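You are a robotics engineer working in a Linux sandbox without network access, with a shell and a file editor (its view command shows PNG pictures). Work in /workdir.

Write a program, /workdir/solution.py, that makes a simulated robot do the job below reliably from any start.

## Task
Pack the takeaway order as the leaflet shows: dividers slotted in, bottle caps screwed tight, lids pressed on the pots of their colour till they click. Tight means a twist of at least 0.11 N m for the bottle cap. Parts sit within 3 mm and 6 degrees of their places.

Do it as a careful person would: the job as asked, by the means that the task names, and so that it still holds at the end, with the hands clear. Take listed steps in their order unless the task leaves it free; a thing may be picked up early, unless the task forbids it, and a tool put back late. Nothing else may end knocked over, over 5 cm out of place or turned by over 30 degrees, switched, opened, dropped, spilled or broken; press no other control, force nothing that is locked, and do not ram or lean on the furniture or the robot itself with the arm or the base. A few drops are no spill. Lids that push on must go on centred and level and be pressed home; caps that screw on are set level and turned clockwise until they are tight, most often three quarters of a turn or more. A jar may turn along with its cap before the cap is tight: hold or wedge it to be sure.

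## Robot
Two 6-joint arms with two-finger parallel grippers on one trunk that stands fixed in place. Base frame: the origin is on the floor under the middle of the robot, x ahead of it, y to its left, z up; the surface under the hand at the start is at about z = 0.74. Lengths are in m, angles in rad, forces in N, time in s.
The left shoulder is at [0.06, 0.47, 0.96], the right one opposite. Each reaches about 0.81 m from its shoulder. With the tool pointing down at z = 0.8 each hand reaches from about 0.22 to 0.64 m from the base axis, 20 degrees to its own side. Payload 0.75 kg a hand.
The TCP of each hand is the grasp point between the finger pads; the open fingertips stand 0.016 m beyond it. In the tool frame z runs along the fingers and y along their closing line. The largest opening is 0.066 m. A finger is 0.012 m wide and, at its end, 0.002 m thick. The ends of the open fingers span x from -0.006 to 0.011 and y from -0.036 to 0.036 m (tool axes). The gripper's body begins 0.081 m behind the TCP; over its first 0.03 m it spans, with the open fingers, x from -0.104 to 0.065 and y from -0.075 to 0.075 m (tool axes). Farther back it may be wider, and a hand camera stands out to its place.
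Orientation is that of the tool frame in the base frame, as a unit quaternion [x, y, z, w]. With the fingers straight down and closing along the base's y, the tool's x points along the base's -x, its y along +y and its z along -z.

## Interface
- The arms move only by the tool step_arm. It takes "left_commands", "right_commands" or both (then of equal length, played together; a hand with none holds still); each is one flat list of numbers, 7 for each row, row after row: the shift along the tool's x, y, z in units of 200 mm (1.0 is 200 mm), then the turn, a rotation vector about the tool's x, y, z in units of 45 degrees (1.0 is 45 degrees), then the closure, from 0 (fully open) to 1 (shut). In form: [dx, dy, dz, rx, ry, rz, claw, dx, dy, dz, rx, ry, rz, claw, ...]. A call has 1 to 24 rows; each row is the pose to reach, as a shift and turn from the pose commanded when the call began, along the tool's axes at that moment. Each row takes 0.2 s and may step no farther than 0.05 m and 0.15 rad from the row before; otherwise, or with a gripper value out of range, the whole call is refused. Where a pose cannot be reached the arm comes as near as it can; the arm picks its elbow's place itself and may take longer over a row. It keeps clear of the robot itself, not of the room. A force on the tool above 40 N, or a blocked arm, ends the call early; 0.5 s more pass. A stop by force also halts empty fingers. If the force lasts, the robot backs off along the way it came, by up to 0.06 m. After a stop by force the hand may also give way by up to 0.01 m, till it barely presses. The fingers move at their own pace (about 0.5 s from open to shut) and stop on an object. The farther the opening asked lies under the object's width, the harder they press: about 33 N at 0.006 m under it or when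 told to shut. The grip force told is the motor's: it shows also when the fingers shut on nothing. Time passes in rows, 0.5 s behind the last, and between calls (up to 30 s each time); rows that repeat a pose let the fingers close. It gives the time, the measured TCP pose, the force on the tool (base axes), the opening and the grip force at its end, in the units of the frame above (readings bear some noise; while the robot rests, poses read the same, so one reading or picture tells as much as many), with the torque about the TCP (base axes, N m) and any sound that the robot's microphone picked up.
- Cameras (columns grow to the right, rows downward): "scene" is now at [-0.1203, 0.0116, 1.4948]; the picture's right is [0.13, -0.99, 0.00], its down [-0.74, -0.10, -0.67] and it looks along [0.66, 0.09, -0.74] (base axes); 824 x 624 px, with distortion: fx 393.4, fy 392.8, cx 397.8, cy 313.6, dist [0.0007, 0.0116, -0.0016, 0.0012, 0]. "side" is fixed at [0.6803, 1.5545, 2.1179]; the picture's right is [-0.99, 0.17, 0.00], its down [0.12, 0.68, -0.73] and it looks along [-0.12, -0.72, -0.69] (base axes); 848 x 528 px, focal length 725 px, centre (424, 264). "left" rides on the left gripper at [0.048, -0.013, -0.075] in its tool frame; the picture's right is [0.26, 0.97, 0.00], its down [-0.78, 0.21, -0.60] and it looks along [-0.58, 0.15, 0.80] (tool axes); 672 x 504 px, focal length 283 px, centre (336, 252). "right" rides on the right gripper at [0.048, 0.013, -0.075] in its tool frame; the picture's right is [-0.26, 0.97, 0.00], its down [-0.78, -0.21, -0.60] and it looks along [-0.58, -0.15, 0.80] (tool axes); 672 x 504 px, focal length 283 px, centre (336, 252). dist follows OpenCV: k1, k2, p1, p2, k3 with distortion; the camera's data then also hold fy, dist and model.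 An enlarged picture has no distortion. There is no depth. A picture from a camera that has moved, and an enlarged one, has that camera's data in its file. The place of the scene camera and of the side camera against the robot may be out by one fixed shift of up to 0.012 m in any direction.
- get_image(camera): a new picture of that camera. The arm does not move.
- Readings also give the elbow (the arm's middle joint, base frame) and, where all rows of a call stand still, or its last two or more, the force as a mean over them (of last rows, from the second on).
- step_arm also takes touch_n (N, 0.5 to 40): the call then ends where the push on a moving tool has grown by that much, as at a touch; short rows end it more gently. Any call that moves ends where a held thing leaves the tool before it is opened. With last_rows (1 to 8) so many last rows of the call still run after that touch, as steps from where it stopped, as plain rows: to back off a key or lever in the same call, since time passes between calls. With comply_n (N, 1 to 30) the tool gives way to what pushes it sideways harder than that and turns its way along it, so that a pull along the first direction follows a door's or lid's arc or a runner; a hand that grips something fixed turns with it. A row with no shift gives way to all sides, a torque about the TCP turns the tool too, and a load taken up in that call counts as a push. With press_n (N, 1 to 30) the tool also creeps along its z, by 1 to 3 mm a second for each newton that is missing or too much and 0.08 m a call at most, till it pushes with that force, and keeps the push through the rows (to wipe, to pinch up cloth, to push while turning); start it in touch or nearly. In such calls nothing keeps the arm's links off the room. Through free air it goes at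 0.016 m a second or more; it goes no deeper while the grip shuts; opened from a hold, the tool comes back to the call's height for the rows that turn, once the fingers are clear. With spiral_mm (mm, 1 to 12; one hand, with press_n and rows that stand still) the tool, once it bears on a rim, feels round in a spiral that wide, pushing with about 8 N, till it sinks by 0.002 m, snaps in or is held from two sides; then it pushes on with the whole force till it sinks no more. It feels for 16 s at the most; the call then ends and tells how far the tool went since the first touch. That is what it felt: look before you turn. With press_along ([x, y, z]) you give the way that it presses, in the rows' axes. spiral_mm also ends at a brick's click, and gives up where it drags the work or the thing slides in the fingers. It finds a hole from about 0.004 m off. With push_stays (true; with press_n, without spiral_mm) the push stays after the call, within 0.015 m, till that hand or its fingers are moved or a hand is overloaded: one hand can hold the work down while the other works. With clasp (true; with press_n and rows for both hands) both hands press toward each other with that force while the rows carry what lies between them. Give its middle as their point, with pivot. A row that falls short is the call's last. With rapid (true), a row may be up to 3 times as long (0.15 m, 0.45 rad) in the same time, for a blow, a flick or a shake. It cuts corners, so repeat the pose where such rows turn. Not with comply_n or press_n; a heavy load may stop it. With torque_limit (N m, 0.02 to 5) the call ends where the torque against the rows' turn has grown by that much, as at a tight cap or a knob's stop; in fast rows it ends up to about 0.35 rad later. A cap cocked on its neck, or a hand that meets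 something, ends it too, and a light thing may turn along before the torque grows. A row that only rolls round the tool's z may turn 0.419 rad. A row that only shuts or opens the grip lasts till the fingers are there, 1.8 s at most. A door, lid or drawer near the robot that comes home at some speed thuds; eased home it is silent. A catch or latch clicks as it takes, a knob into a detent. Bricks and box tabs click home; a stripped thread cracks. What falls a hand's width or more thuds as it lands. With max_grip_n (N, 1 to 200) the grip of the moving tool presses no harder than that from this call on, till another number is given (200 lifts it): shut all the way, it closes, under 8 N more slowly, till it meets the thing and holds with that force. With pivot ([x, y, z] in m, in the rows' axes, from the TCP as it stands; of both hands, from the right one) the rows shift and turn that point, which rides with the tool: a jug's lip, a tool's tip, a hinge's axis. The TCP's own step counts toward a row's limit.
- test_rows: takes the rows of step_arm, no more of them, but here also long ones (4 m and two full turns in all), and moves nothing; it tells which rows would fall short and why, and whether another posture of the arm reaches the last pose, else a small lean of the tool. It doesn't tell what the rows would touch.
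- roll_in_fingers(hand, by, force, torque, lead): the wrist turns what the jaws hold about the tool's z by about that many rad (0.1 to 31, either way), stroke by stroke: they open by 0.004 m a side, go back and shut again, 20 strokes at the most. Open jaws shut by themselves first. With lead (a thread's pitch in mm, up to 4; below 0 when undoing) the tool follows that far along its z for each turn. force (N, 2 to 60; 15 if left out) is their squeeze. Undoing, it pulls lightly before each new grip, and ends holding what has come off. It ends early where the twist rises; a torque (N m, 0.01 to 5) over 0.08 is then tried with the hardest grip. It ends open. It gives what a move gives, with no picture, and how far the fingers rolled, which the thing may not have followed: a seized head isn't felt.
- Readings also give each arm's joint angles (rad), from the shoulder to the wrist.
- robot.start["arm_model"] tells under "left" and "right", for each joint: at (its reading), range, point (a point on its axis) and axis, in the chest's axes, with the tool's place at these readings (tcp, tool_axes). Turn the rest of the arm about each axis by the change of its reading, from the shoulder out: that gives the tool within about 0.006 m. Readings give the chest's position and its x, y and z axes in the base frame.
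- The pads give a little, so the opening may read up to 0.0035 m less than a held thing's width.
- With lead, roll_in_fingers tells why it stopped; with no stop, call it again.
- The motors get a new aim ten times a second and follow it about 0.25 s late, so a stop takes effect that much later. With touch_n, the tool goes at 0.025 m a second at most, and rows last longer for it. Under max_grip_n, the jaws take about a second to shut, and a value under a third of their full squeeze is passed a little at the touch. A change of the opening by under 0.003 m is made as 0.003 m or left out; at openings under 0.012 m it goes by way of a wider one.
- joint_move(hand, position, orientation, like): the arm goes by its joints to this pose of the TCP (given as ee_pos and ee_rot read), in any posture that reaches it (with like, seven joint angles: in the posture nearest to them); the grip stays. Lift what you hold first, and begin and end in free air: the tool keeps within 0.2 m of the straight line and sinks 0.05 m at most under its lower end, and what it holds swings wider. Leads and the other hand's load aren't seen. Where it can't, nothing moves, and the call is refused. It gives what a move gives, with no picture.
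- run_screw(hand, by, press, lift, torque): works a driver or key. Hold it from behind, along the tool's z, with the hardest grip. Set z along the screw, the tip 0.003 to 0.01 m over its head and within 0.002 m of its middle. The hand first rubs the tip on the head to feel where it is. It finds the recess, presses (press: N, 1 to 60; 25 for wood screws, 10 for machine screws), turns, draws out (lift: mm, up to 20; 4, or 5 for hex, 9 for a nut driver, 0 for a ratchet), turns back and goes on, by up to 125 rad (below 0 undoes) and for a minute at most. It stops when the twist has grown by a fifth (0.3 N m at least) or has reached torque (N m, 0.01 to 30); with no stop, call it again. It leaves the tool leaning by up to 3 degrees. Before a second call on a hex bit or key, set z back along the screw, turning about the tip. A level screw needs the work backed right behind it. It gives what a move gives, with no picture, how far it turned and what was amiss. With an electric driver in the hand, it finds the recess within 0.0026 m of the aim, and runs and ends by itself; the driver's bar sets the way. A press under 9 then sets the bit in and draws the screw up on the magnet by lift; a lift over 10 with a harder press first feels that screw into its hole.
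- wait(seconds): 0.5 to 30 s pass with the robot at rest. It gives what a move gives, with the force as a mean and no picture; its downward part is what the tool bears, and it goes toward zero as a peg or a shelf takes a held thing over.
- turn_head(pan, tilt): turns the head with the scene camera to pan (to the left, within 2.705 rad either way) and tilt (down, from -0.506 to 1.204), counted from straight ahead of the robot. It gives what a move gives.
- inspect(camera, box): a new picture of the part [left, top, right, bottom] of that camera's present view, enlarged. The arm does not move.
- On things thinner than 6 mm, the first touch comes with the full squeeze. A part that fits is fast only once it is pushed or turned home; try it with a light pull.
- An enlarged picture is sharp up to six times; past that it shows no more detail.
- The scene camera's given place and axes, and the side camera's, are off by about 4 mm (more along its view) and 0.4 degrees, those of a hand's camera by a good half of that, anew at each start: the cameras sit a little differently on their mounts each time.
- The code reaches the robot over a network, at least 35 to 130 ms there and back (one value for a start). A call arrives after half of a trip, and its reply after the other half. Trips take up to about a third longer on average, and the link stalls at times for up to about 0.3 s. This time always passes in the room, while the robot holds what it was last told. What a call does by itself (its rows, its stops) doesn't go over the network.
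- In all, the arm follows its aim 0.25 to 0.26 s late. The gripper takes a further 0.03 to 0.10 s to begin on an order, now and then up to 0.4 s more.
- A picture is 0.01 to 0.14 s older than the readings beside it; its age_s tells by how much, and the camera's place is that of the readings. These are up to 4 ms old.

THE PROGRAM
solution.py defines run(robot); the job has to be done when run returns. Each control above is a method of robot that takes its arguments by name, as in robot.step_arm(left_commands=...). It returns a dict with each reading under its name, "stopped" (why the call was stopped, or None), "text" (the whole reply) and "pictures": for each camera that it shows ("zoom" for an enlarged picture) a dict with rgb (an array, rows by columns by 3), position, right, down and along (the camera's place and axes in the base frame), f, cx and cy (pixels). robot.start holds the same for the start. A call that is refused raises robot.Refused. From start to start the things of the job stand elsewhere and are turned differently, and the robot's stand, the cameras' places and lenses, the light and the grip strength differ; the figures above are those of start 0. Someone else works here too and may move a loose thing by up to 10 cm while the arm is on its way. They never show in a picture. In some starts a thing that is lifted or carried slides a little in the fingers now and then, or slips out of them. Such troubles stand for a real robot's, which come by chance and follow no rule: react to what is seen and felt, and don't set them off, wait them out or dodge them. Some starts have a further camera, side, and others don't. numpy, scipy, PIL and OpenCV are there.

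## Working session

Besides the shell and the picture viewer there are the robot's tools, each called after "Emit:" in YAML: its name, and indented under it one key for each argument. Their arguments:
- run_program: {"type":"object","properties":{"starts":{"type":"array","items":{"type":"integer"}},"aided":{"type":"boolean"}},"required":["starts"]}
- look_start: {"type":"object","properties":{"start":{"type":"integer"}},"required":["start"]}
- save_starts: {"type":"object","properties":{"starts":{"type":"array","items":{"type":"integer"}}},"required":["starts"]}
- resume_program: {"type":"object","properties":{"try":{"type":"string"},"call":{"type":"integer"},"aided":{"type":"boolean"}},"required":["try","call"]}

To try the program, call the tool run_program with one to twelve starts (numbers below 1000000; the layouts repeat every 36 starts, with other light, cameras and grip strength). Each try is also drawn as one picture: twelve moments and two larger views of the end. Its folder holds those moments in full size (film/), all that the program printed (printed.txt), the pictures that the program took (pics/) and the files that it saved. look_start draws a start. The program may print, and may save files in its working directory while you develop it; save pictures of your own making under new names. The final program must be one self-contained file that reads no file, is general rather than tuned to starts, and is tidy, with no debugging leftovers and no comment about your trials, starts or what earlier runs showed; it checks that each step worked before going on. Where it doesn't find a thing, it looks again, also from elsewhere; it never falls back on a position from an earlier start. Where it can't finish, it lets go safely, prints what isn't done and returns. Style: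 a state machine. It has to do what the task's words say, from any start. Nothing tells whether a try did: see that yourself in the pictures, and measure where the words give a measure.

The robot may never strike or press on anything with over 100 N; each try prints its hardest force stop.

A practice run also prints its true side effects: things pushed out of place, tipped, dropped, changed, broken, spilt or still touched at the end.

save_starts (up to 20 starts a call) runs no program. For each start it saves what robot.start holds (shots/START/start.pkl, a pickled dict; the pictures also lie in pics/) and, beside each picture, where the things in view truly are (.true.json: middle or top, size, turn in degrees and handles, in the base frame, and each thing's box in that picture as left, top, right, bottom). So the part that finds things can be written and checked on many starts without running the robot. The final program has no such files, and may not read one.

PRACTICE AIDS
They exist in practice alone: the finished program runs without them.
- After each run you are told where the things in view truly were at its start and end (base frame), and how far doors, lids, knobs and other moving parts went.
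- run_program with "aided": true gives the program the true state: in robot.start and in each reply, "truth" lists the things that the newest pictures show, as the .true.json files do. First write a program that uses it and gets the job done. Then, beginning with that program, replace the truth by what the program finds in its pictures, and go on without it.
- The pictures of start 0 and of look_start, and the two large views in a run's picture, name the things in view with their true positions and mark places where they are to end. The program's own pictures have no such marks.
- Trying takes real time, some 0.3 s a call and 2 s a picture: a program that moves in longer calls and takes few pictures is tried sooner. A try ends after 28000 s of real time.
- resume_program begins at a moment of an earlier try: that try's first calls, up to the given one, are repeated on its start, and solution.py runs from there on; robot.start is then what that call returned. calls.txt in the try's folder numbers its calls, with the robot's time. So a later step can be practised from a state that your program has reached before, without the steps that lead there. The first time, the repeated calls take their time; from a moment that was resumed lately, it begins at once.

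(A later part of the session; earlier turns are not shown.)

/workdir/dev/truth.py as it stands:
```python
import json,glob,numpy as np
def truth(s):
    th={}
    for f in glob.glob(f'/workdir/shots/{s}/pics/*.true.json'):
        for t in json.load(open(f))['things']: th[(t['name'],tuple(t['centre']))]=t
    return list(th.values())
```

```bash
cd /workdir; cat src/50_belief.py src/55_arm.py
```

```text
# ------------------------------------------------------------------------------------------------------ belief

def sigmas(across, up, tilt, yaw):
    """Standard deviations of a twist, from millimetres and degrees."""
    return np.array([across * MM, across * MM, up * MM, tilt * DEG, tilt * DEG, yaw * DEG])


class Filter:
    """Error-state Kalman filter over blocks of six values."""

    def __init__(self):
        self.cov = np.zeros((0, 0))
        self.blocks = []

    def add(self, block, sigma):
        block.span = slice(len(self.cov), len(self.cov) + 6)
        self.blocks.append(block)
        self.cov = np.pad(self.cov, (0, 6))
        self.loosen(block, sigma)

    def loosen(self, block, sigma, keep=1.0):
        """Adds uncertainty to a block, of which only the share `keep` is remembered."""
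        self.cov[block.span] *= keep
        self.cov[:, block.span] *= keep
        self.cov[block.span, block.span] += np.diag(np.square(sigma))

    def update(self, A, weight, pull):
        cross = self.cov @ A.T
        gain = cross @ inv(np.eye(6) + weight @ A @ cross)
        self.cov -= gain @ weight @ cross.T
        self.cov = (self.cov + self.cov.T) / 2
        change = gain @ pull
        for block in self.blocks:
            block.nudge(change[block.span])


class JointError:
    """By how much an arm's joints truly stand beyond their readings."""

    def __init__(self, belief, sigma):
        self.value = np.zeros(6)
        belief.add(self, sigma)

    def nudge(self, change):
        self.value = self.value + change


class Frame:
    """An uncertain pose, in the base frame or in that of a parent that carries it."""

    def __init__(self, belief, local, sigma, parent=None):
        self.belief, self.local, self.parent = belief, local, parent
        belief.add(self, sigma)

    def nudge(self, change):
        self.local = self.local @ from_twist(change)

    @property
    def pose(self):
        return self.local if self.parent is None else self.parent.pose @ self.local

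    @property
    def position(self):
        return self.pose[:3, 3]

    def sensitivity(self):
        """How the filter's values move this frame, as twists in the base frame."""
        J = np.zeros((6, len(self.belief.cov))) if self.parent is None else self.parent.sensitivity()
        J[:, self.span] = adjoint(self.pose)
        return J

    def sensitivity_from(self, other):
        """How they move it against another frame, as twists in its own frame."""
        return adjoint(inv(self.pose)) @ (self.sensitivity() - (0 if other is None else other.sensitivity()))

    def doubt(self, other):
        A = self.sensitivity_from(other)
        return A @ self.belief.cov @ A.T

    def attach(self, parent):
        """Hands the frame over to another parent without moving it."""
        A, cov = self.sensitivity_from(parent), self.belief.cov
        cov[self.span] = A @ cov
        cov[:, self.span] = cov @ A.T
        self.local, self.parent = (self.pose if parent is None else inv(parent.pose) @ self.pose), parent

    def reset(self, parent, local, sigma):
        self.parent, self.local = parent, local
        self.belief.loosen(self, sigma, 0.0)

    def loosen(self, sigma):
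        self.belief.loosen(self, sigma)

    @property
    def carried_by(self):
        return self.parent.carried_by if isinstance(self.parent, Frame) else self.parent


class Thing(Frame):
    def __init__(self, belief, kind):
        super().__init__(belief, np.eye(4), sigmas(1, 1, 1, 1))
        self.kind, self.shape = kind, SHAPES[kind]
        self.found = False          # whether its pose on its parent can be trusted
        self.slot = None            # its place in the carrier, once it is there
        self.origin = None          # its parent and its pose on that before it was last picked up
        self.fit = None             # how it showed in the latest picture that should have shown it

    @property
    def known(self):
        return self.found and (not isinstance(self.parent, Thing) or self.parent.known)

    @property
    def fast(self):
        """Whether it is a cap or a lid that has become one with the thing below."""
        return self.slot is not None and self.slot.fast

    @property
    def root(self):
        return self.parent.root if isinstance(self.parent, Thing) else self

    def rides_on(self, other):
        return self.parent is other or isinstance(self.parent, Thing) and self.parent.rides_on(other)


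class Camera(Frame):
    def __init__(self, belief, name, local, sigma, parent=None):
        super().__init__(belief, local, sigma, parent)
        self.name = name
        self.lens = self.grey = None


# --------------------------------------------------------------------------------------------------------- arm

JOINT_BIAS = np.array([0.7, 0.35, 0.5, 2.3, 2.0, 2.5]) * DEG
JOINT_DRIFT = np.array([0.07, 0.1, 0.12, 0.18, 0.18, 0.15]) * DEG
FRICTION = np.array([2.3, 14.0, 5.5, 3.4, 3.3, 2.5]) * 1e-3     # by how much each joint trails its command, rad
STIFFNESS = np.array([200, 300, 250, 50, 50, 15.0])             # N m per rad


class Trouble(Exception):
    """A step didn't work out."""


def blend(a, b, t):
    """The pose at share t of the way from a to b, with the wrist's centre going straight."""
    R = a[:3, :3] @ Rotation.from_rotvec(t * to_twist(inv(a) @ b)[3:]).as_matrix()
    wrist = (1 - t) * carry(a, [0, 0, -HAND]) + t * carry(b, [0, 0, -HAND])
    return pose(R, wrist + HAND * R[:, 2])


def length_in_rows(a, b, stride, swing):
    x = to_twist(inv(a) @ b)
    return max(norm(x[:3]) / stride, norm(x[3:]) / swing)


def resample(path, stride, swing, ease=False):
    """Evenly timed poses along a path, without its first one."""
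    run = np.r_[0, np.cumsum([length_in_rows(a, b, stride, swing) + 1e-6 for a, b in zip(path, path[1:])])]
    if ease:
        t = np.linspace(0, 1, int(np.ceil(1.5 * run[-1])) + 2)[1:]
        marks = run[-1] * t * t * (3 - 2 * t)
    else:
        marks = np.concatenate([np.linspace(a, b, int(np.ceil(b - a)) + 1)[1:] for a, b in zip(run, run[1:])])
    legs = np.clip(np.searchsorted(run, marks - 1e-9) - 1, 0, len(path) - 2)
    return [blend(path[k], path[k + 1], (m - run[k]) / (run[k + 1] - run[k])) for k, m in zip(legs, marks)]


class Arm:
    """One arm: where it truly is, and moves that make up for the friction in its joints."""

    def __init__(self, world, name):
        self.world, self.name, self.side = world, name, SIDES[name]
        self.base = Frame(world.belief, pose(p=shoulder(self.side)), sigmas(6, 2, 0.12, 0.05))
        self.bias = JointError(world.belief, JOINT_BIAS)
        self.drift = JointError(world.belief, JOINT_DRIFT)
        mount = from_twist(np.array(CAMERA_MOUNTS[name]))
        self.camera = Camera(world.belief, name, mount, sigmas(3, 4, 0.3, 0.3), self)
        self.palm = Body(*PALM, carry(mount, LENS_HOUSING))
        self.reading = None
        self.lag = np.zeros(6)          # command minus reading
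        self.claw = 0.0
        self.held = None

    def read(self, reply):
        q = np.delete(reply[self.name + '_joint angles'], 2)
        _, _, tool, axes, points = link_poses(self.side, q)
        J = np.cross(axes, tool[:3, 3] - points).T
        missing = reply[self.name + '_ee_pos'] - shoulder(self.side) - tool[:3, 3]
        q = q + J.T @ np.linalg.solve(J @ J.T + 0.01 * np.eye(3), missing)
        if self.reading is not None:
            way = norm((q - self.reading) * [1, 1, 1, 0.6, 0.6, 0.4])
            keep = np.exp(-way / 1.2) if way > 2e-3 else 1.0
            self.drift.value = self.drift.value * keep
            self.world.belief.loosen(self.drift, JOINT_DRIFT * np.sqrt(1 - keep ** 2), keep)
        self.reading = q
        self.opening = reply[self.name + '_grip_width']
        self.force = np.array(reply[self.name + '_contact_force'])
        self.torque = np.array(reply[self.name + '_ft_torque'])

    @property
    def error(self):
        return self.bias.value + self.drift.value

    @property
    def pose(self):
        return self.pose_at(self.reading)

    @property
    def grips(self):
        """Whether the fingers still stand as far apart as the held thing is wide."""
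        return self.opening > max(0.6 * self.held.shape.size[1] - 4 * MM, 0.5 * MM)

    def pose_at(self, reading):
        return self.base.pose @ forward(self.side, reading + self.error)

    def sensitivity(self):
        _, _, _, axes, points = link_poses(self.side, self.reading + self.error)
        J = self.base.sensitivity()
        J[:, self.bias.span] = J[:, self.drift.span] = adjoint(self.base.pose) @ np.c_[np.cross(points, axes), axes].T
        return J

    def finger(self, s):
        return self.pose @ shift(y=s * self.opening / 2)

    def bodies(self):
        upper, forearm, tool = self.base.pose @ link_poses(self.side, self.reading + self.error)[:3]
        return [(FINGER_BODIES[1], self.finger(1)), (FINGER_BODIES[-1], self.finger(-1)), (self.palm, tool),
                (FOREARM_BODY, forearm), (UPPER_ARM_BODY, upper)]

    def joints_for(self, tools):
        return inverse(self.side, inv(self.base.pose) @ tools) - self.error

    def reaches(self, tools, margin=0.0):
        q = self.joints_for(tools)
        return np.all((q >= JOINT_LOW + margin) & (q <= JOINT_HIGH - margin), -1)

    def send(self, commands, **options):
        """Plays commanded poses, given as they would read, in one call."""
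        start = inv(forward(self.side, self.reading + self.lag))
        rows = [np.r_[to_twist(start @ c) / np.repeat([0.2, np.pi / 4], 3), self.claw] for c in commands]
        reply = self.world.robot.step_arm(**{self.name + '_commands': np.ravel(rows).tolist()}, **options)
        self.world.read(reply)
        return reply

    def follow(self, joints, **options):
        """Takes the joints through these readings. Each is led by as much as it trails in its direction."""
        last, lag, commands = self.reading, self.lag, [forward(self.side, self.reading + self.lag)]
        marks = []
        for q in joints:
            way = np.sign(q - last) * (np.abs(q - last) > 6e-4)
            lag, last = np.where(way == 0, lag, way * FRICTION), np.where(way == 0, last, q)
            steps = resample([commands[-1], forward(self.side, last + lag)], 0.046, 0.14)
            commands += steps
            marks += [way] * len(steps)
        for k in range(0, len(marks), 24):
            before, part = self.reading, commands[k + 1:k + 25]
            reply = self.send(part, **options)
            self.note_lag(part[-1], self.reading - before, marks[k:k + 24], reply['stopped'])
            if reply['stopped']:
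                break
        return reply

    def note_lag(self, command, moved, ways, stopped):
        """A joint that has just turned trails by its friction; what else it lacks is sag, or chance if the move was short."""
        way = np.zeros(6)
        for step in ways:
            way = np.where(step == 0, way, step)
        lag = wrap(inverse(self.side, command) - self.reading)
        trust = np.clip(np.abs(moved).max() / 0.15, 0.4, 1) * (way != 0)
        self.lag = np.zeros(6) if stopped else lag + trust * (way * FRICTION - lag)

    def wrist_fix(self, frame, goal):
        """Joint readings at which the wrist alone has put a frame in the tool straight above a goal, and turned like it."""
        M = self.pose @ frame
        axes, points = link_poses(self.side, self.reading + self.error)[3:]
        rates = np.c_[np.cross(axes, M[:3, 3] - self.base.position - points)[:, :2], axes[:, 2]]
        miss = np.r_[(goal - M)[:2, 3], wrap(yaw_of(goal) - yaw_of(M))]
        return self.reading + np.r_[0, 0, 0, np.linalg.solve(rates[3:].T, miss)]

    def slacken(self, lag):
        """Takes the command back to so far from the readings, so that the arm stops pushing."""
        self.send(resample([forward(self.side, self.reading + x) for x in (self.lag, lag)], 0.008, 0.14))
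        self.lag = lag

    def set_opening(self, opening):
        self.claw = float(np.clip(1 - opening / OPENING, 0, 1))

    def grip(self, opening, **options):
        self.set_opening(opening)
        return self.send([forward(self.side, self.reading + self.lag)], **options)


class Push:
    """A frame in an arm's tool that bears straight down on something, at whatever height it rests."""

    def __init__(self, arm, frame):
        self.arm, self.frame = arm, frame
        self.force = 0.0
        self.friction = FRICTION * np.sign(self.give(arm.reading).round(5))
        self.trim = np.zeros(6)

    def give(self, q):
        """By how much the joints yield to each newton."""
        _, _, tool, axes, points = link_poses(self.arm.side, q)
        return -np.cross(axes, (tool @ self.frame)[:3, 3] - points)[:, 2] / STIFFNESS

    def joints(self, goals):
        height = (self.arm.pose @ self.frame)[2, 3]
        return self.arm.joints_for(shift(z=height - goals[0][2, 3]) @ goals @ inv(self.frame))

    def step(self, goals, force, **options):
        """Takes the frame from over the first goal through the others, and makes up for how far it was pushed aside."""
        arm, joints = self.arm, self.joints(goals)
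        commands = [forward(arm.side, arm.reading + arm.lag)]
        for last, q in zip(joints, joints[1:]):
            self.friction = np.where(np.abs(q - last) > 1e-3, np.sign(q - last) * FRICTION, self.friction)
            commands.append(forward(arm.side, q + self.friction + force * self.give(q) + self.trim))
        reply = arm.send(resample(commands, 0.008, 0.14), **options)
        if reply['stopped']:
            self.force, arm.lag, self.trim = 0.0, np.zeros(6), np.zeros(6)
            self.friction = FRICTION * np.sign(self.give(arm.reading).round(5))
        else:
            self.force, arm.lag = force, wrap(inverse(arm.side, commands[-1]) - arm.reading)
            self.trim += 0.6 * (self.joints(goals[-1:])[0] - arm.reading) * [1, 1, 1, 1, 1, 0]
        return reply

    def build(self, goal, force):
        while self.force < force:
            if self.step(np.array([goal, goal]), min(self.force + 7, force))['stopped']:
                raise Trouble('the hand has met something hard')
```

```bash
cd /workdir; cat src/30_vision.py; cat dev/plan.py
```

```text
# ------------------------------------------------------------------------------------------------------ vision

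class View:
    """A picture, with its colours scaled so that the table is a neutral grey of 128."""

    def __init__(self, picture, grey):
        self.f, self.centre = picture['f'], np.array([picture['cx'], picture['cy']])
        self.size = np.array(picture['rgb'].shape[1::-1])
        self.rgb = cv2.GaussianBlur(picture['rgb'].astype(np.float32), (0, 0), 0.7) * np.float32(128 / grey)
        self.channels = {}

    def project(self, X):
        return self.centre + self.f * X[..., :2] / np.maximum(X[..., 2:], 1e-3)

    def contains(self, pixels, border=3):
        return np.all((pixels > border) & (pixels < self.size - border), -1)

    def look_up(self, image, X):
        """An image's values where points in the camera's frame show; zero for those out of view."""
        pixels = self.project(X)
        x, y = np.moveaxis(np.clip(pixels, 0, self.size - 1).astype(int), -1, 0)
        return image[y, x] * (self.contains(pixels, 0) & (X[..., 2] > 0.01))

    def channel(self, which):
        if which not in self.channels:
            r, g, b = cv2.split(self.rgb)
            self.channels[which] = {LIGHT: lambda: (r + g + b) / 3, DARK: lambda: (r + g + b) / -3,
                                    WARM: lambda: 1.5 * r - 0.5 * b, BLUE: lambda: b - r,
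                                    RED: lambda: r - g - np.abs(g - b), GREEN: lambda: 1.5 * (g - r),
                                    YELLOW: lambda: 1.5 * np.minimum(r, g) - 0.5 * r - b,
                                    ANY: lambda: self.rgb}[which]()
        return self.channels[which]

    def shows(self, colour, scale):
        """Where the picture has a colour; `scale` is roughly how many pixels a metre covers."""
        rgb = cv2.GaussianBlur(self.rgb, (0, 0), 4 * MM * scale) if colour == 'toast' else self.rgb
        r, g, b = cv2.split(rgb / (rgb.max(2, keepdims=True) + 10))
        light, blue = rgb.max(2), b - r > 0.3
        from_blue = cv2.distanceTransform(np.uint8(~blue), cv2.DIST_L2, 3) / scale
        if colour == 'rack':
            return cv2.distanceTransform(np.uint8(from_blue < 0.022), cv2.DIST_L2, 3) / scale > 0.02
        return {'blue': blue,
                'table': (np.abs(r - g) < 0.05) & (np.abs(g - b) < 0.05) & (light > 90) & (light < 150),
                'bottle': blue | (from_blue < 0.06) & (light > 140) & (np.abs(r - b) < 0.3),
                'red': (r - g > 0.42) & (np.abs(g - b) < 0.22),
                'yellow': (g - b > 0.42) & (r > g),
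                'green': (g - r > 0.1) & (g - b > 0.15),
                'card': (r - g > 0.1) & (r - g < 0.5) & (g - b > 0.1) & (g - b < 0.45),
                'toast': ((r - g > 0.06) & (light > 115) | (r - b > 0.05) & (light > 190)) & (r - g < 0.5) & (g - b < 0.14),
                'paper': (light > 165) | (np.maximum(np.abs(r - g), np.abs(g - b)) > 0.15)}[colour]

    def covered(self, bodies, margin):
        """The pixels that some bodies, each with its pose in the camera's frame, take up."""
        mask = np.zeros(self.size[::-1], np.uint8)
        for body, M in bodies:
            for part in body.parts:
                seen = clip_to_front(carry(M, part))
                if len(seen):
                    outline = cv2.convexHull(np.clip(self.project(seen), -3e4, 3e4).astype(np.int32))
                    cv2.fillConvexPoly(mask, outline, 1)
        return cv2.dilate(mask, np.ones((2 * margin + 1,) * 2, np.uint8)) > 0

    def slopes(self, channel, pixels, normals, reach):
        """Offsets along the normals, and how steeply the channel rises there."""
        s = np.arange(-np.ceil(reach) - 1, np.ceil(reach) + 1.01, 0.5)
        across = normals[:, None, ::-1] * [1, -1]
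        spots = pixels[:, None] + s[:, None] * normals[:, None]
        profile = sum(sample(self.channel(channel), spots + k * across) for k in (-1.2, 0, 1.2)) / 3
        slope = profile[:, 2:] - profile[:, :-2]
        return s[1:-1], norm(slope, axis=2) / 1.7 if channel == ANY else slope

    def edge_maps(self, channel, low, high, slack):
        """For each of eight directions, how well an edge shows within `slack` pixels, in a part of the picture."""
        part = self.channel(channel)[low[1]:high[1], low[0]:high[0]]
        gx, gy = cv2.Sobel(part, -1, 1, 0) / 8, cv2.Sobel(part, -1, 0, 1) / 8
        disc = cv2.getStructuringElement(cv2.MORPH_ELLIPSE, (2 * slack + 1,) * 2)
        maps = []
        for a in np.arange(8) * np.pi / 4:
            c, s = np.float32(np.cos(a)), np.float32(np.sin(a))
            along, across = c * gx + s * gy, s * gx - c * gy
            if channel == ANY:
                along, across = norm(along, axis=2) / 1.7, norm(across, axis=2) / 1.7
            strength = np.clip((along - np.abs(across) - 1.5) / 8, 0, 1)
            maps.append(cv2.blur(cv2.dilate(strength, disc), (slack | 1,) * 2))
        return np.array(maps)


def clip_to_front(X, near=15 * MM):
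    """Points that span the part of a convex set that lies in front of a camera."""
    front, back = X[X[:, 2] >= near], X[X[:, 2] < near]
    a, b = front[:, None], back[None]
    cuts = a + (b - a) * (near - a[..., 2:]) / (b[..., 2:] - a[..., 2:])
    return np.concatenate([front, cuts.reshape(-1, 3)])


def sample(image, pixels):
    spots = (pixels - 0.5).astype(np.float32)
    return cv2.remap(image, spots[..., 0], spots[..., 1], cv2.INTER_LINEAR, borderMode=cv2.BORDER_REPLICATE)


def outline_samples(view, M, points, bands):
    """Edge samples on the outline that a convex set of points has, seen from the camera."""
    seen = carry(M, points)
    if seen[:, 2].min() < 5 * MM:
        return np.zeros((0, 10))
    pixels = view.project(seen)
    order = cv2.convexHull(pixels.astype(np.float32), returnPoints=False)[:, 0]
    order = np.r_[order, order[0]]
    run = np.r_[0, np.cumsum(norm(np.diff(pixels[order], axis=0), axis=1))]
    count = int(np.clip(run[-1] / 3, 24, 130))
    at = (np.arange(count) + 0.5) * run[-1] / count
    k = np.searchsorted(run, at) - 1
    a, b = points[order[k]], points[order[k + 1]]
    X = a + ((at - run[k]) / (run[k + 1] - run[k]))[:, None] * (b - a)
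    rows = np.c_[X, (b - a) / norm(b - a, axis=1)[:, None], points.mean(0) - X, np.full(count, -1)]
    for low, high, channel in bands:
        rows[(X[:, 2] >= low * MM) & (X[:, 2] <= high * MM), 9] = channel
    return rows[rows[:, 9] >= 0]


def visible_samples(view, shape, M, screens):
    """The edge samples of a shape that should show in a view, when its pose in the camera's frame is M."""
    rows = [outline_samples(view, M, points, bands) for points, bands in shape.outlines]
    rows = np.concatenate(rows + ([] if shape.edges is None else [shape.edges]))
    seen = carry(M, rows[:, :3])
    keep = (seen[:, 2] > 20 * MM) & view.contains(view.project(seen))
    keep[keep] = ~shape.body.hides(inv(M)[:3, 3], rows[keep, :3])
    for body, to_body, alike, neighbour in screens:
        if keep.any():
            to_body = to_body if neighbour is None else neighbour @ inv(M)
            keep[keep] = ~body.hides(to_body[:3, 3], carry(to_body, seen[keep]), alike)
    return rows[keep]


class Edges:
    """The edge samples of a rigid group of shapes, each given with its place in the group and its screens."""

    def __init__(self, view, group, M):
        rows = []
        for shape, place, screens in group:
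            own = visible_samples(view, shape, M @ place, screens)
            R = place[:3, :3].T
            rows.append(np.c_[carry(place, own[:, :3]), own[:, 3:6] @ R, own[:, 6:9] @ R, own[:, 9]])
        rows = np.concatenate(rows)
        seen = carry(M, rows[:, :3])
        self.points, self.channels, self.pixels = rows[:, :3], rows[:, 9].astype(int), view.project(seen)
        lens = np.zeros((len(rows), 2, 3))
        lens[:, 0, 0] = lens[:, 1, 1] = view.f
        lens[:, :, 2] = view.centre - self.pixels
        moves = lens @ M[:3, :3] / seen[:, 2, None, None]
        self.flow = np.concatenate([moves, np.cross(self.points[:, None], moves)], 2)
        tangent, inward = (np.einsum('nij,nj->ni', moves, rows[:, k:k + 3]) for k in (3, 6))
        normals = tangent[:, ::-1] * [1, -1] / (norm(tangent, axis=1)[:, None] + 1e-9)
        self.normals = normals * np.where((normals * inward).sum(1) < 0, -1, 1)[:, None]
        self.rates = np.einsum('ni,nij->nj', self.normals, self.flow)

    def __len__(self):
        return len(self.points)

    def spread(self, cov):
        """How many pixels the samples may be off, for a given covariance of the pose."""
        return np.sqrt(np.percentile(np.einsum('nij,jk,nik->n', self.flow, cov, self.flow), 80))

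    def dim(self, view):
        """Which samples lie in the dark, where an edge may well not show."""
        sides = self.pixels + np.array([-2, 2])[:, None, None] * self.normals
        return sample(view.channel(LIGHT), sides).max(0) < 70

    def offsets(self, view, reach):
        """How far along its normal each sample finds its edge in the picture; NaN where it finds none."""
        found = np.full(len(self), np.nan)
        for channel in np.unique(self.channels):
            mine = np.flatnonzero(self.channels == channel)
            s, slope = view.slopes(channel, self.pixels[mine], self.normals[mine], reach)
            before, here, after = slope[:, :-2], slope[:, 1:-1], slope[:, 2:]
            peaks = (here >= before) & (here > after) & (here > 4)
            merit = peaks * np.sqrt(np.clip(here, 0, 40)) * np.exp(-0.7 * (s[1:-1] / reach) ** 2)
            best = np.arange(len(mine)), merit.argmax(1)
            a, b, c = before[best], here[best], after[best]
            fine = s[1:-1][best[1]] + 0.25 * (a - c) / np.minimum(a - 2 * b + c, -1e-6)
            found[mine] = np.where(peaks[best], fine, np.nan)
        return found


@dataclass
class Fit:
    twist: np.ndarray           # from the expected pose to the fitted one
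    weight: np.ndarray          # information that the picture holds on the twist
    pull: np.ndarray            # weight times the twist that the picture alone would give
    expected: int               # edge samples that should show
    matched: int                # those of them that do
    surprise: float             # squared Mahalanobis length of the twist

    @property
    def share(self):
        return self.matched / max(self.expected, 1)

    @property
    def good(self):
        return self.share > 0.55 and self.matched >= 12 and self.surprise < 30

    @property
    def merit(self):
        return self.matched / (self.expected + 10) - 0.004 * self.surprise

    def beats(self, other):
        return self.good and self.matched >= 30 and self.share > max(0.7, other.share + 0.2)

    def damped(self, floor):
        """Weight and pull, if the fit is trusted no further than the standard deviations of the floor."""
        damping = inv(np.eye(6) + self.weight * floor ** 2)
        return damping @ self.weight, damping @ self.pull

    def evidence(self, floor, cov):
        """The fit's log likelihood under some uncertainty of the expected pose, but for a constant."""
        weight, pull = self.damped(floor)
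        spread = np.eye(6) + cov @ weight
        return (pull @ np.linalg.solve(spread, cov @ pull) - np.linalg.slogdet(spread)[1]) / 2


def guess_twists(view, edges, M, cov, rng):
    """A few poses within the uncertainty at which the picture shows many of the shape's edges, and their slack."""
    spread = edges.spread(cov)
    slack = int(np.clip(spread / 4, 2, 7))
    pick = np.unique(np.linspace(0, len(edges) - 1, 150).astype(int))
    points, channels = edges.points[pick], edges.channels[pick]
    bins = np.round(np.arctan2(*edges.normals[pick].T[::-1]) / (np.pi / 4)).astype(int) % 8
    low = np.maximum(edges.pixels.min(0) - 4 * spread - 12, 0).astype(int)
    high = np.minimum(edges.pixels.max(0) + 4 * spread + 12, view.size).astype(int)
    maps = {c: view.edge_maps(c, low, high, slack) for c in np.unique(channels)}
    root, precision = np.linalg.cholesky(cov), inv(cov)

    def rate(twists):
        pixels = view.project(carry(M @ from_twist(twists), points))
        inside = np.all((pixels >= low) & (pixels < high), -1)
        x, y = np.moveaxis(np.clip(pixels - low, 0, high - low - 1).astype(int), -1, 0)
        total = sum((m[bins[channels == c], y[:, channels == c], x[:, channels == c]] * inside[:, channels == c]).sum(1)
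                    for c, m in maps.items())
        return total / len(pick) - 0.004 * np.einsum('ni,ij,nj->n', twists, precision, twists)

    twists = 1.3 * rng.standard_normal((int(np.clip(12 * spread ** 2, 200, 2500)), 6)) @ root.T
    for scale in (0.3, 0.12):
        best = twists[np.argsort(-rate(twists))[:25]]
        twists = np.r_[best, np.repeat(best, 16, 0) + scale * rng.standard_normal((400, 6)) @ root.T]
    guesses = []
    for twist in twists[np.argsort(-rate(twists))]:
        if all(np.abs(edges.rates @ (twist - other)).mean() > slack for other in guesses):
            guesses.append(twist)
        if len(guesses) == 3:
            break
    return guesses, slack


def refine(view, group, M, cov, twist, reach):
    """Robust least squares on the edges, with an unknown common bias of the edges as a seventh value."""
    prior = np.zeros((7, 7))
    prior[:6, :6], prior[6, 6] = inv(cov), 1 / 0.3 ** 2
    reaches = [r for r in (reach, reach / 2) if r > 2.2] + [2.0, 1.5]
    for reach in reaches:
        edges = Edges(view, group, M @ from_twist(twist))
        offsets = edges.offsets(view, reach)
        ok = np.isfinite(offsets)
        if ok.sum() < 8:
            return Fit(twist, np.zeros((6, 6)), np.zeros(6), len(edges), 0, 0.0)
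        J, offsets = np.c_[edges.rates, edges.channels != ANY][ok], offsets[ok]
        step = np.zeros(7)
        for scale in np.array([0.8, 0.5, 0.35, 0.3]) * reach:
            w = min(1, 50 / ok.sum()) / (0.3 * reach) ** 2 / (1 + ((offsets - J @ step) / scale) ** 2) ** 2
            H, g = J.T * w @ J, J.T * w @ offsets
            step = np.linalg.solve(H + prior, g - prior[:, :6] @ twist)
        start, twist = twist, to_twist(from_twist(twist) @ from_twist(step[:6]))
    share = H[:6, 6] / (H[6, 6] + prior[6, 6])
    weight = H[:6, :6] - np.outer(share, H[6, :6])
    ok[ok] = np.abs(offsets - J @ step) < 0.9
    return Fit(twist, weight, g[:6] - share * g[6] + weight @ start, int(len(edges) - 0.6 * (edges.dim(view) & ~ok).sum()),
               int(ok.sum()), twist @ prior[:6, :6] @ twist)


def fit_group(view, group, M, cov, rng):
    """Fits a group near its expected pose M in the camera's frame. None if too little of it should show."""
    edges = Edges(view, group, M)
    if len(edges) < 16:
        return None
    if len(group) == 1 and group[0][0].round:
        cov = cov * np.outer(*[[1, 1, 1, 1, 1, 0]] * 2)
    cov = cov + np.diag([0.1 * MM] * 3 + [0.05 * DEG] * 3) ** 2
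    spread = edges.spread(cov)
    fits = [refine(view, group, M, cov, np.zeros(6), min(1 + 1.5 * spread, 8))]
    if spread > 1.2 and fits[0].share < (0.8 if spread < 6 else 0.92):
        guesses, slack = guess_twists(view, edges, M, cov, rng)
        fits += [refine(view, group, M, cov, guess, 1.5 * slack + 1) for guess in guesses]
    return max(fits, key=lambda fit: fit.merit)


def colour_match(view, probes, halo, poses, verdict):
    """For poses in the camera's frame, the shares of a shape's probes that speak for and against it."""
    votes = view.look_up(verdict, carry(poses, probes))
    spills = 0 if halo is None else (view.look_up(verdict, carry(poses, halo)) > 0).mean(-1)
    return (votes > 0).mean(-1), (votes < 0).mean(-1) + spills
"""plan.py N...: plans whole jobs offline with ideal moves."""
exec(open('/workdir/dev/lib.py').read())
exec(open('/workdir/dev/truth.py').read())
class Fake:
    def __init__(s,n): s.start=pickle.load(open(f'/workdir/shots/{n}/start.pkl','rb')); s.n=0; s.notes=[]; s.clock=0
def setup(n):
    import os
    job=Job(Fake(n)); w=job.world; fn=f'/tmp/lay{n}.pkl'
    if not os.path.exists(fn):
        w.photograph=lambda c,a=None: w.robot.start['pictures'][c.name]
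        for c in (w.scene,w.arms[0].camera,w.arms[1].camera): w.look(c)
        seen={t.kind:t.pose for t in w.things if t.known and t.kind in('rack','leaflet','green lid','yellow lid')}
        pickle.dump(seen,open(fn,'wb')); job=Job(Fake(n)); w=job.world
    seen=pickle.load(open(fn,'rb'))
    for t in w.things: t.found=False; t.parent=None
    seed(w,truth(n))
    for t in w.things:
        if not t.known and t.kind in seen: t.reset(None,upright([*seen[t.kind][:2,3],TABLE],yaw_of(seen[t.kind])),ON_TABLE); t.found=True
    for t in w.things[3:]:
        if not t.known:
            sp=Planner(w).free_spots(t); sp=sp[norm(sp[:,:2,3]-[.06,-.47],axis=1)<.7]; t.reset(None,sp[w.rng.integers(len(sp))],ON_TABLE); t.found=True
    return job
FAIL=[]
def play(job,limit=60):
    w=job.world; out=[]
    job.follow=lambda arm,joints: (job.parked.discard(arm),setattr(arm,'reading',joints[-1]))
    def travel(a,goal):
        load=carry(a.held.local,a.held.shape.skin) if a.held else np.zeros((0,3))
        p=find_path(a,goal,load,w.obstacles()+job.other(a).bodies()); job.parked.discard(a)
        if p is None: out.append('!'); FAIL.append((a.name,a.reading,goal))
        elif norm((p[-1]-goal)[:2,3])>.012 or norm((p[0]-a.pose)[:2,3])>.012: out.append('~%.0f/%.0f'%(norm((p[0]-a.pose)[:2,3])/MM,norm((p[-1]-goal)[:2,3])/MM))
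        a.reading=a.joints_for(goal)
    job.travel=travel
    for a in w.arms: job.park(a)
    job.arrange(); job.reviewed=True
    for _ in range(limit):
        try:
            st=job.choose()
            if st not in(State.APPROACH,State.CARRY): break
        except Trouble as e: out.append('[%s]'%e); continue
        m=job.move; a=m.arm; g=m.grip; o=job.other(a); n0=len(out)
        lean=lean_of(m.grasp@pose(turn(0,np.pi)))/DEG
        name='%s%s:%s%.0f%s%s'%(m.thing.kind[:2],m.thing.kind[-1] if 'pot' in m.thing.kind or 'lid' in m.thing.kind else '',a.name[0],m.cost,'@%.0f'%lean if lean>1 else '','' if m.slot else 'R' if m.purpose is Purpose.BRING else m.purpose.name+'%.0f'%(carry(m.grasp,PAD)[0]/MM))
        if st is State.APPROACH:
            if not o.held: job.park(o)
            a.opening=(g.width+g.spare)*MM; travel(a,shift(z=g.rise)@m.source@m.grasp)
        if m.purpose is Purpose.SCREW:
            m.slot.fast=True; name='T'+name[2:]+'/%.0f'%(m.span/DEG); a.reading=a.joints_for(shift(z=g.rise)@m.source@spin(-m.span)@m.grasp)
        elif m.purpose is Purpose.PRESS: m.slot.fast=True; name='P'+name[3:]
        else:
            if st is State.APPROACH:
                a.reading=a.joints_for(shift(z=0 if o.held else .03)@m.source@m.grasp); a.opening=g.width*MM
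                m.thing.reset(a,inv(m.grasp),ON_TABLE); a.held=m.thing
                if o.held: o.held=None; o.reading=o.joints_for(shift(z=g.rise)@o.pose); job.park(o); name+='H%.0f'%(carry(m.grasp,PAD)[0]/MM)
            if m.purpose is Purpose.TIP:
                job.look_over=lambda v:0; job.align(m)
            else:
                travel(a,shift(z=job.gates()[:,0].max(initial=0)+.01)@m.target@m.grasp); a.reading=a.joints_for(m.target@m.grasp)
                if m.purpose is not Purpose.OFFER:
                    job.seat(); a.held=None; a.reading=a.joints_for(shift(z=g.rise)@m.target@m.grasp); a.opening=(g.width+g.slack)*MM
        if m.cost>(12 if m.purpose is Purpose.PRESS else 8) or not m.slot or len(out)>n0 or 'H' in name or '-v' in sys.argv: out.append(name)
    for a in w.arms: job.park(a)
    return out
if sys.argv[0].endswith('plan.py'):
    for n in [int(x) for x in sys.argv[1:] if x[0]!='-']:
        t0=time.time(); job=setup(n); FAIL.clear(); out=play(job)
        print(n,'%.0fs'%(time.time()-t0),' '.join(out),flush=True); pickle.dump(FAIL,open(f'/tmp/fail{n}.pkl','wb'))
```

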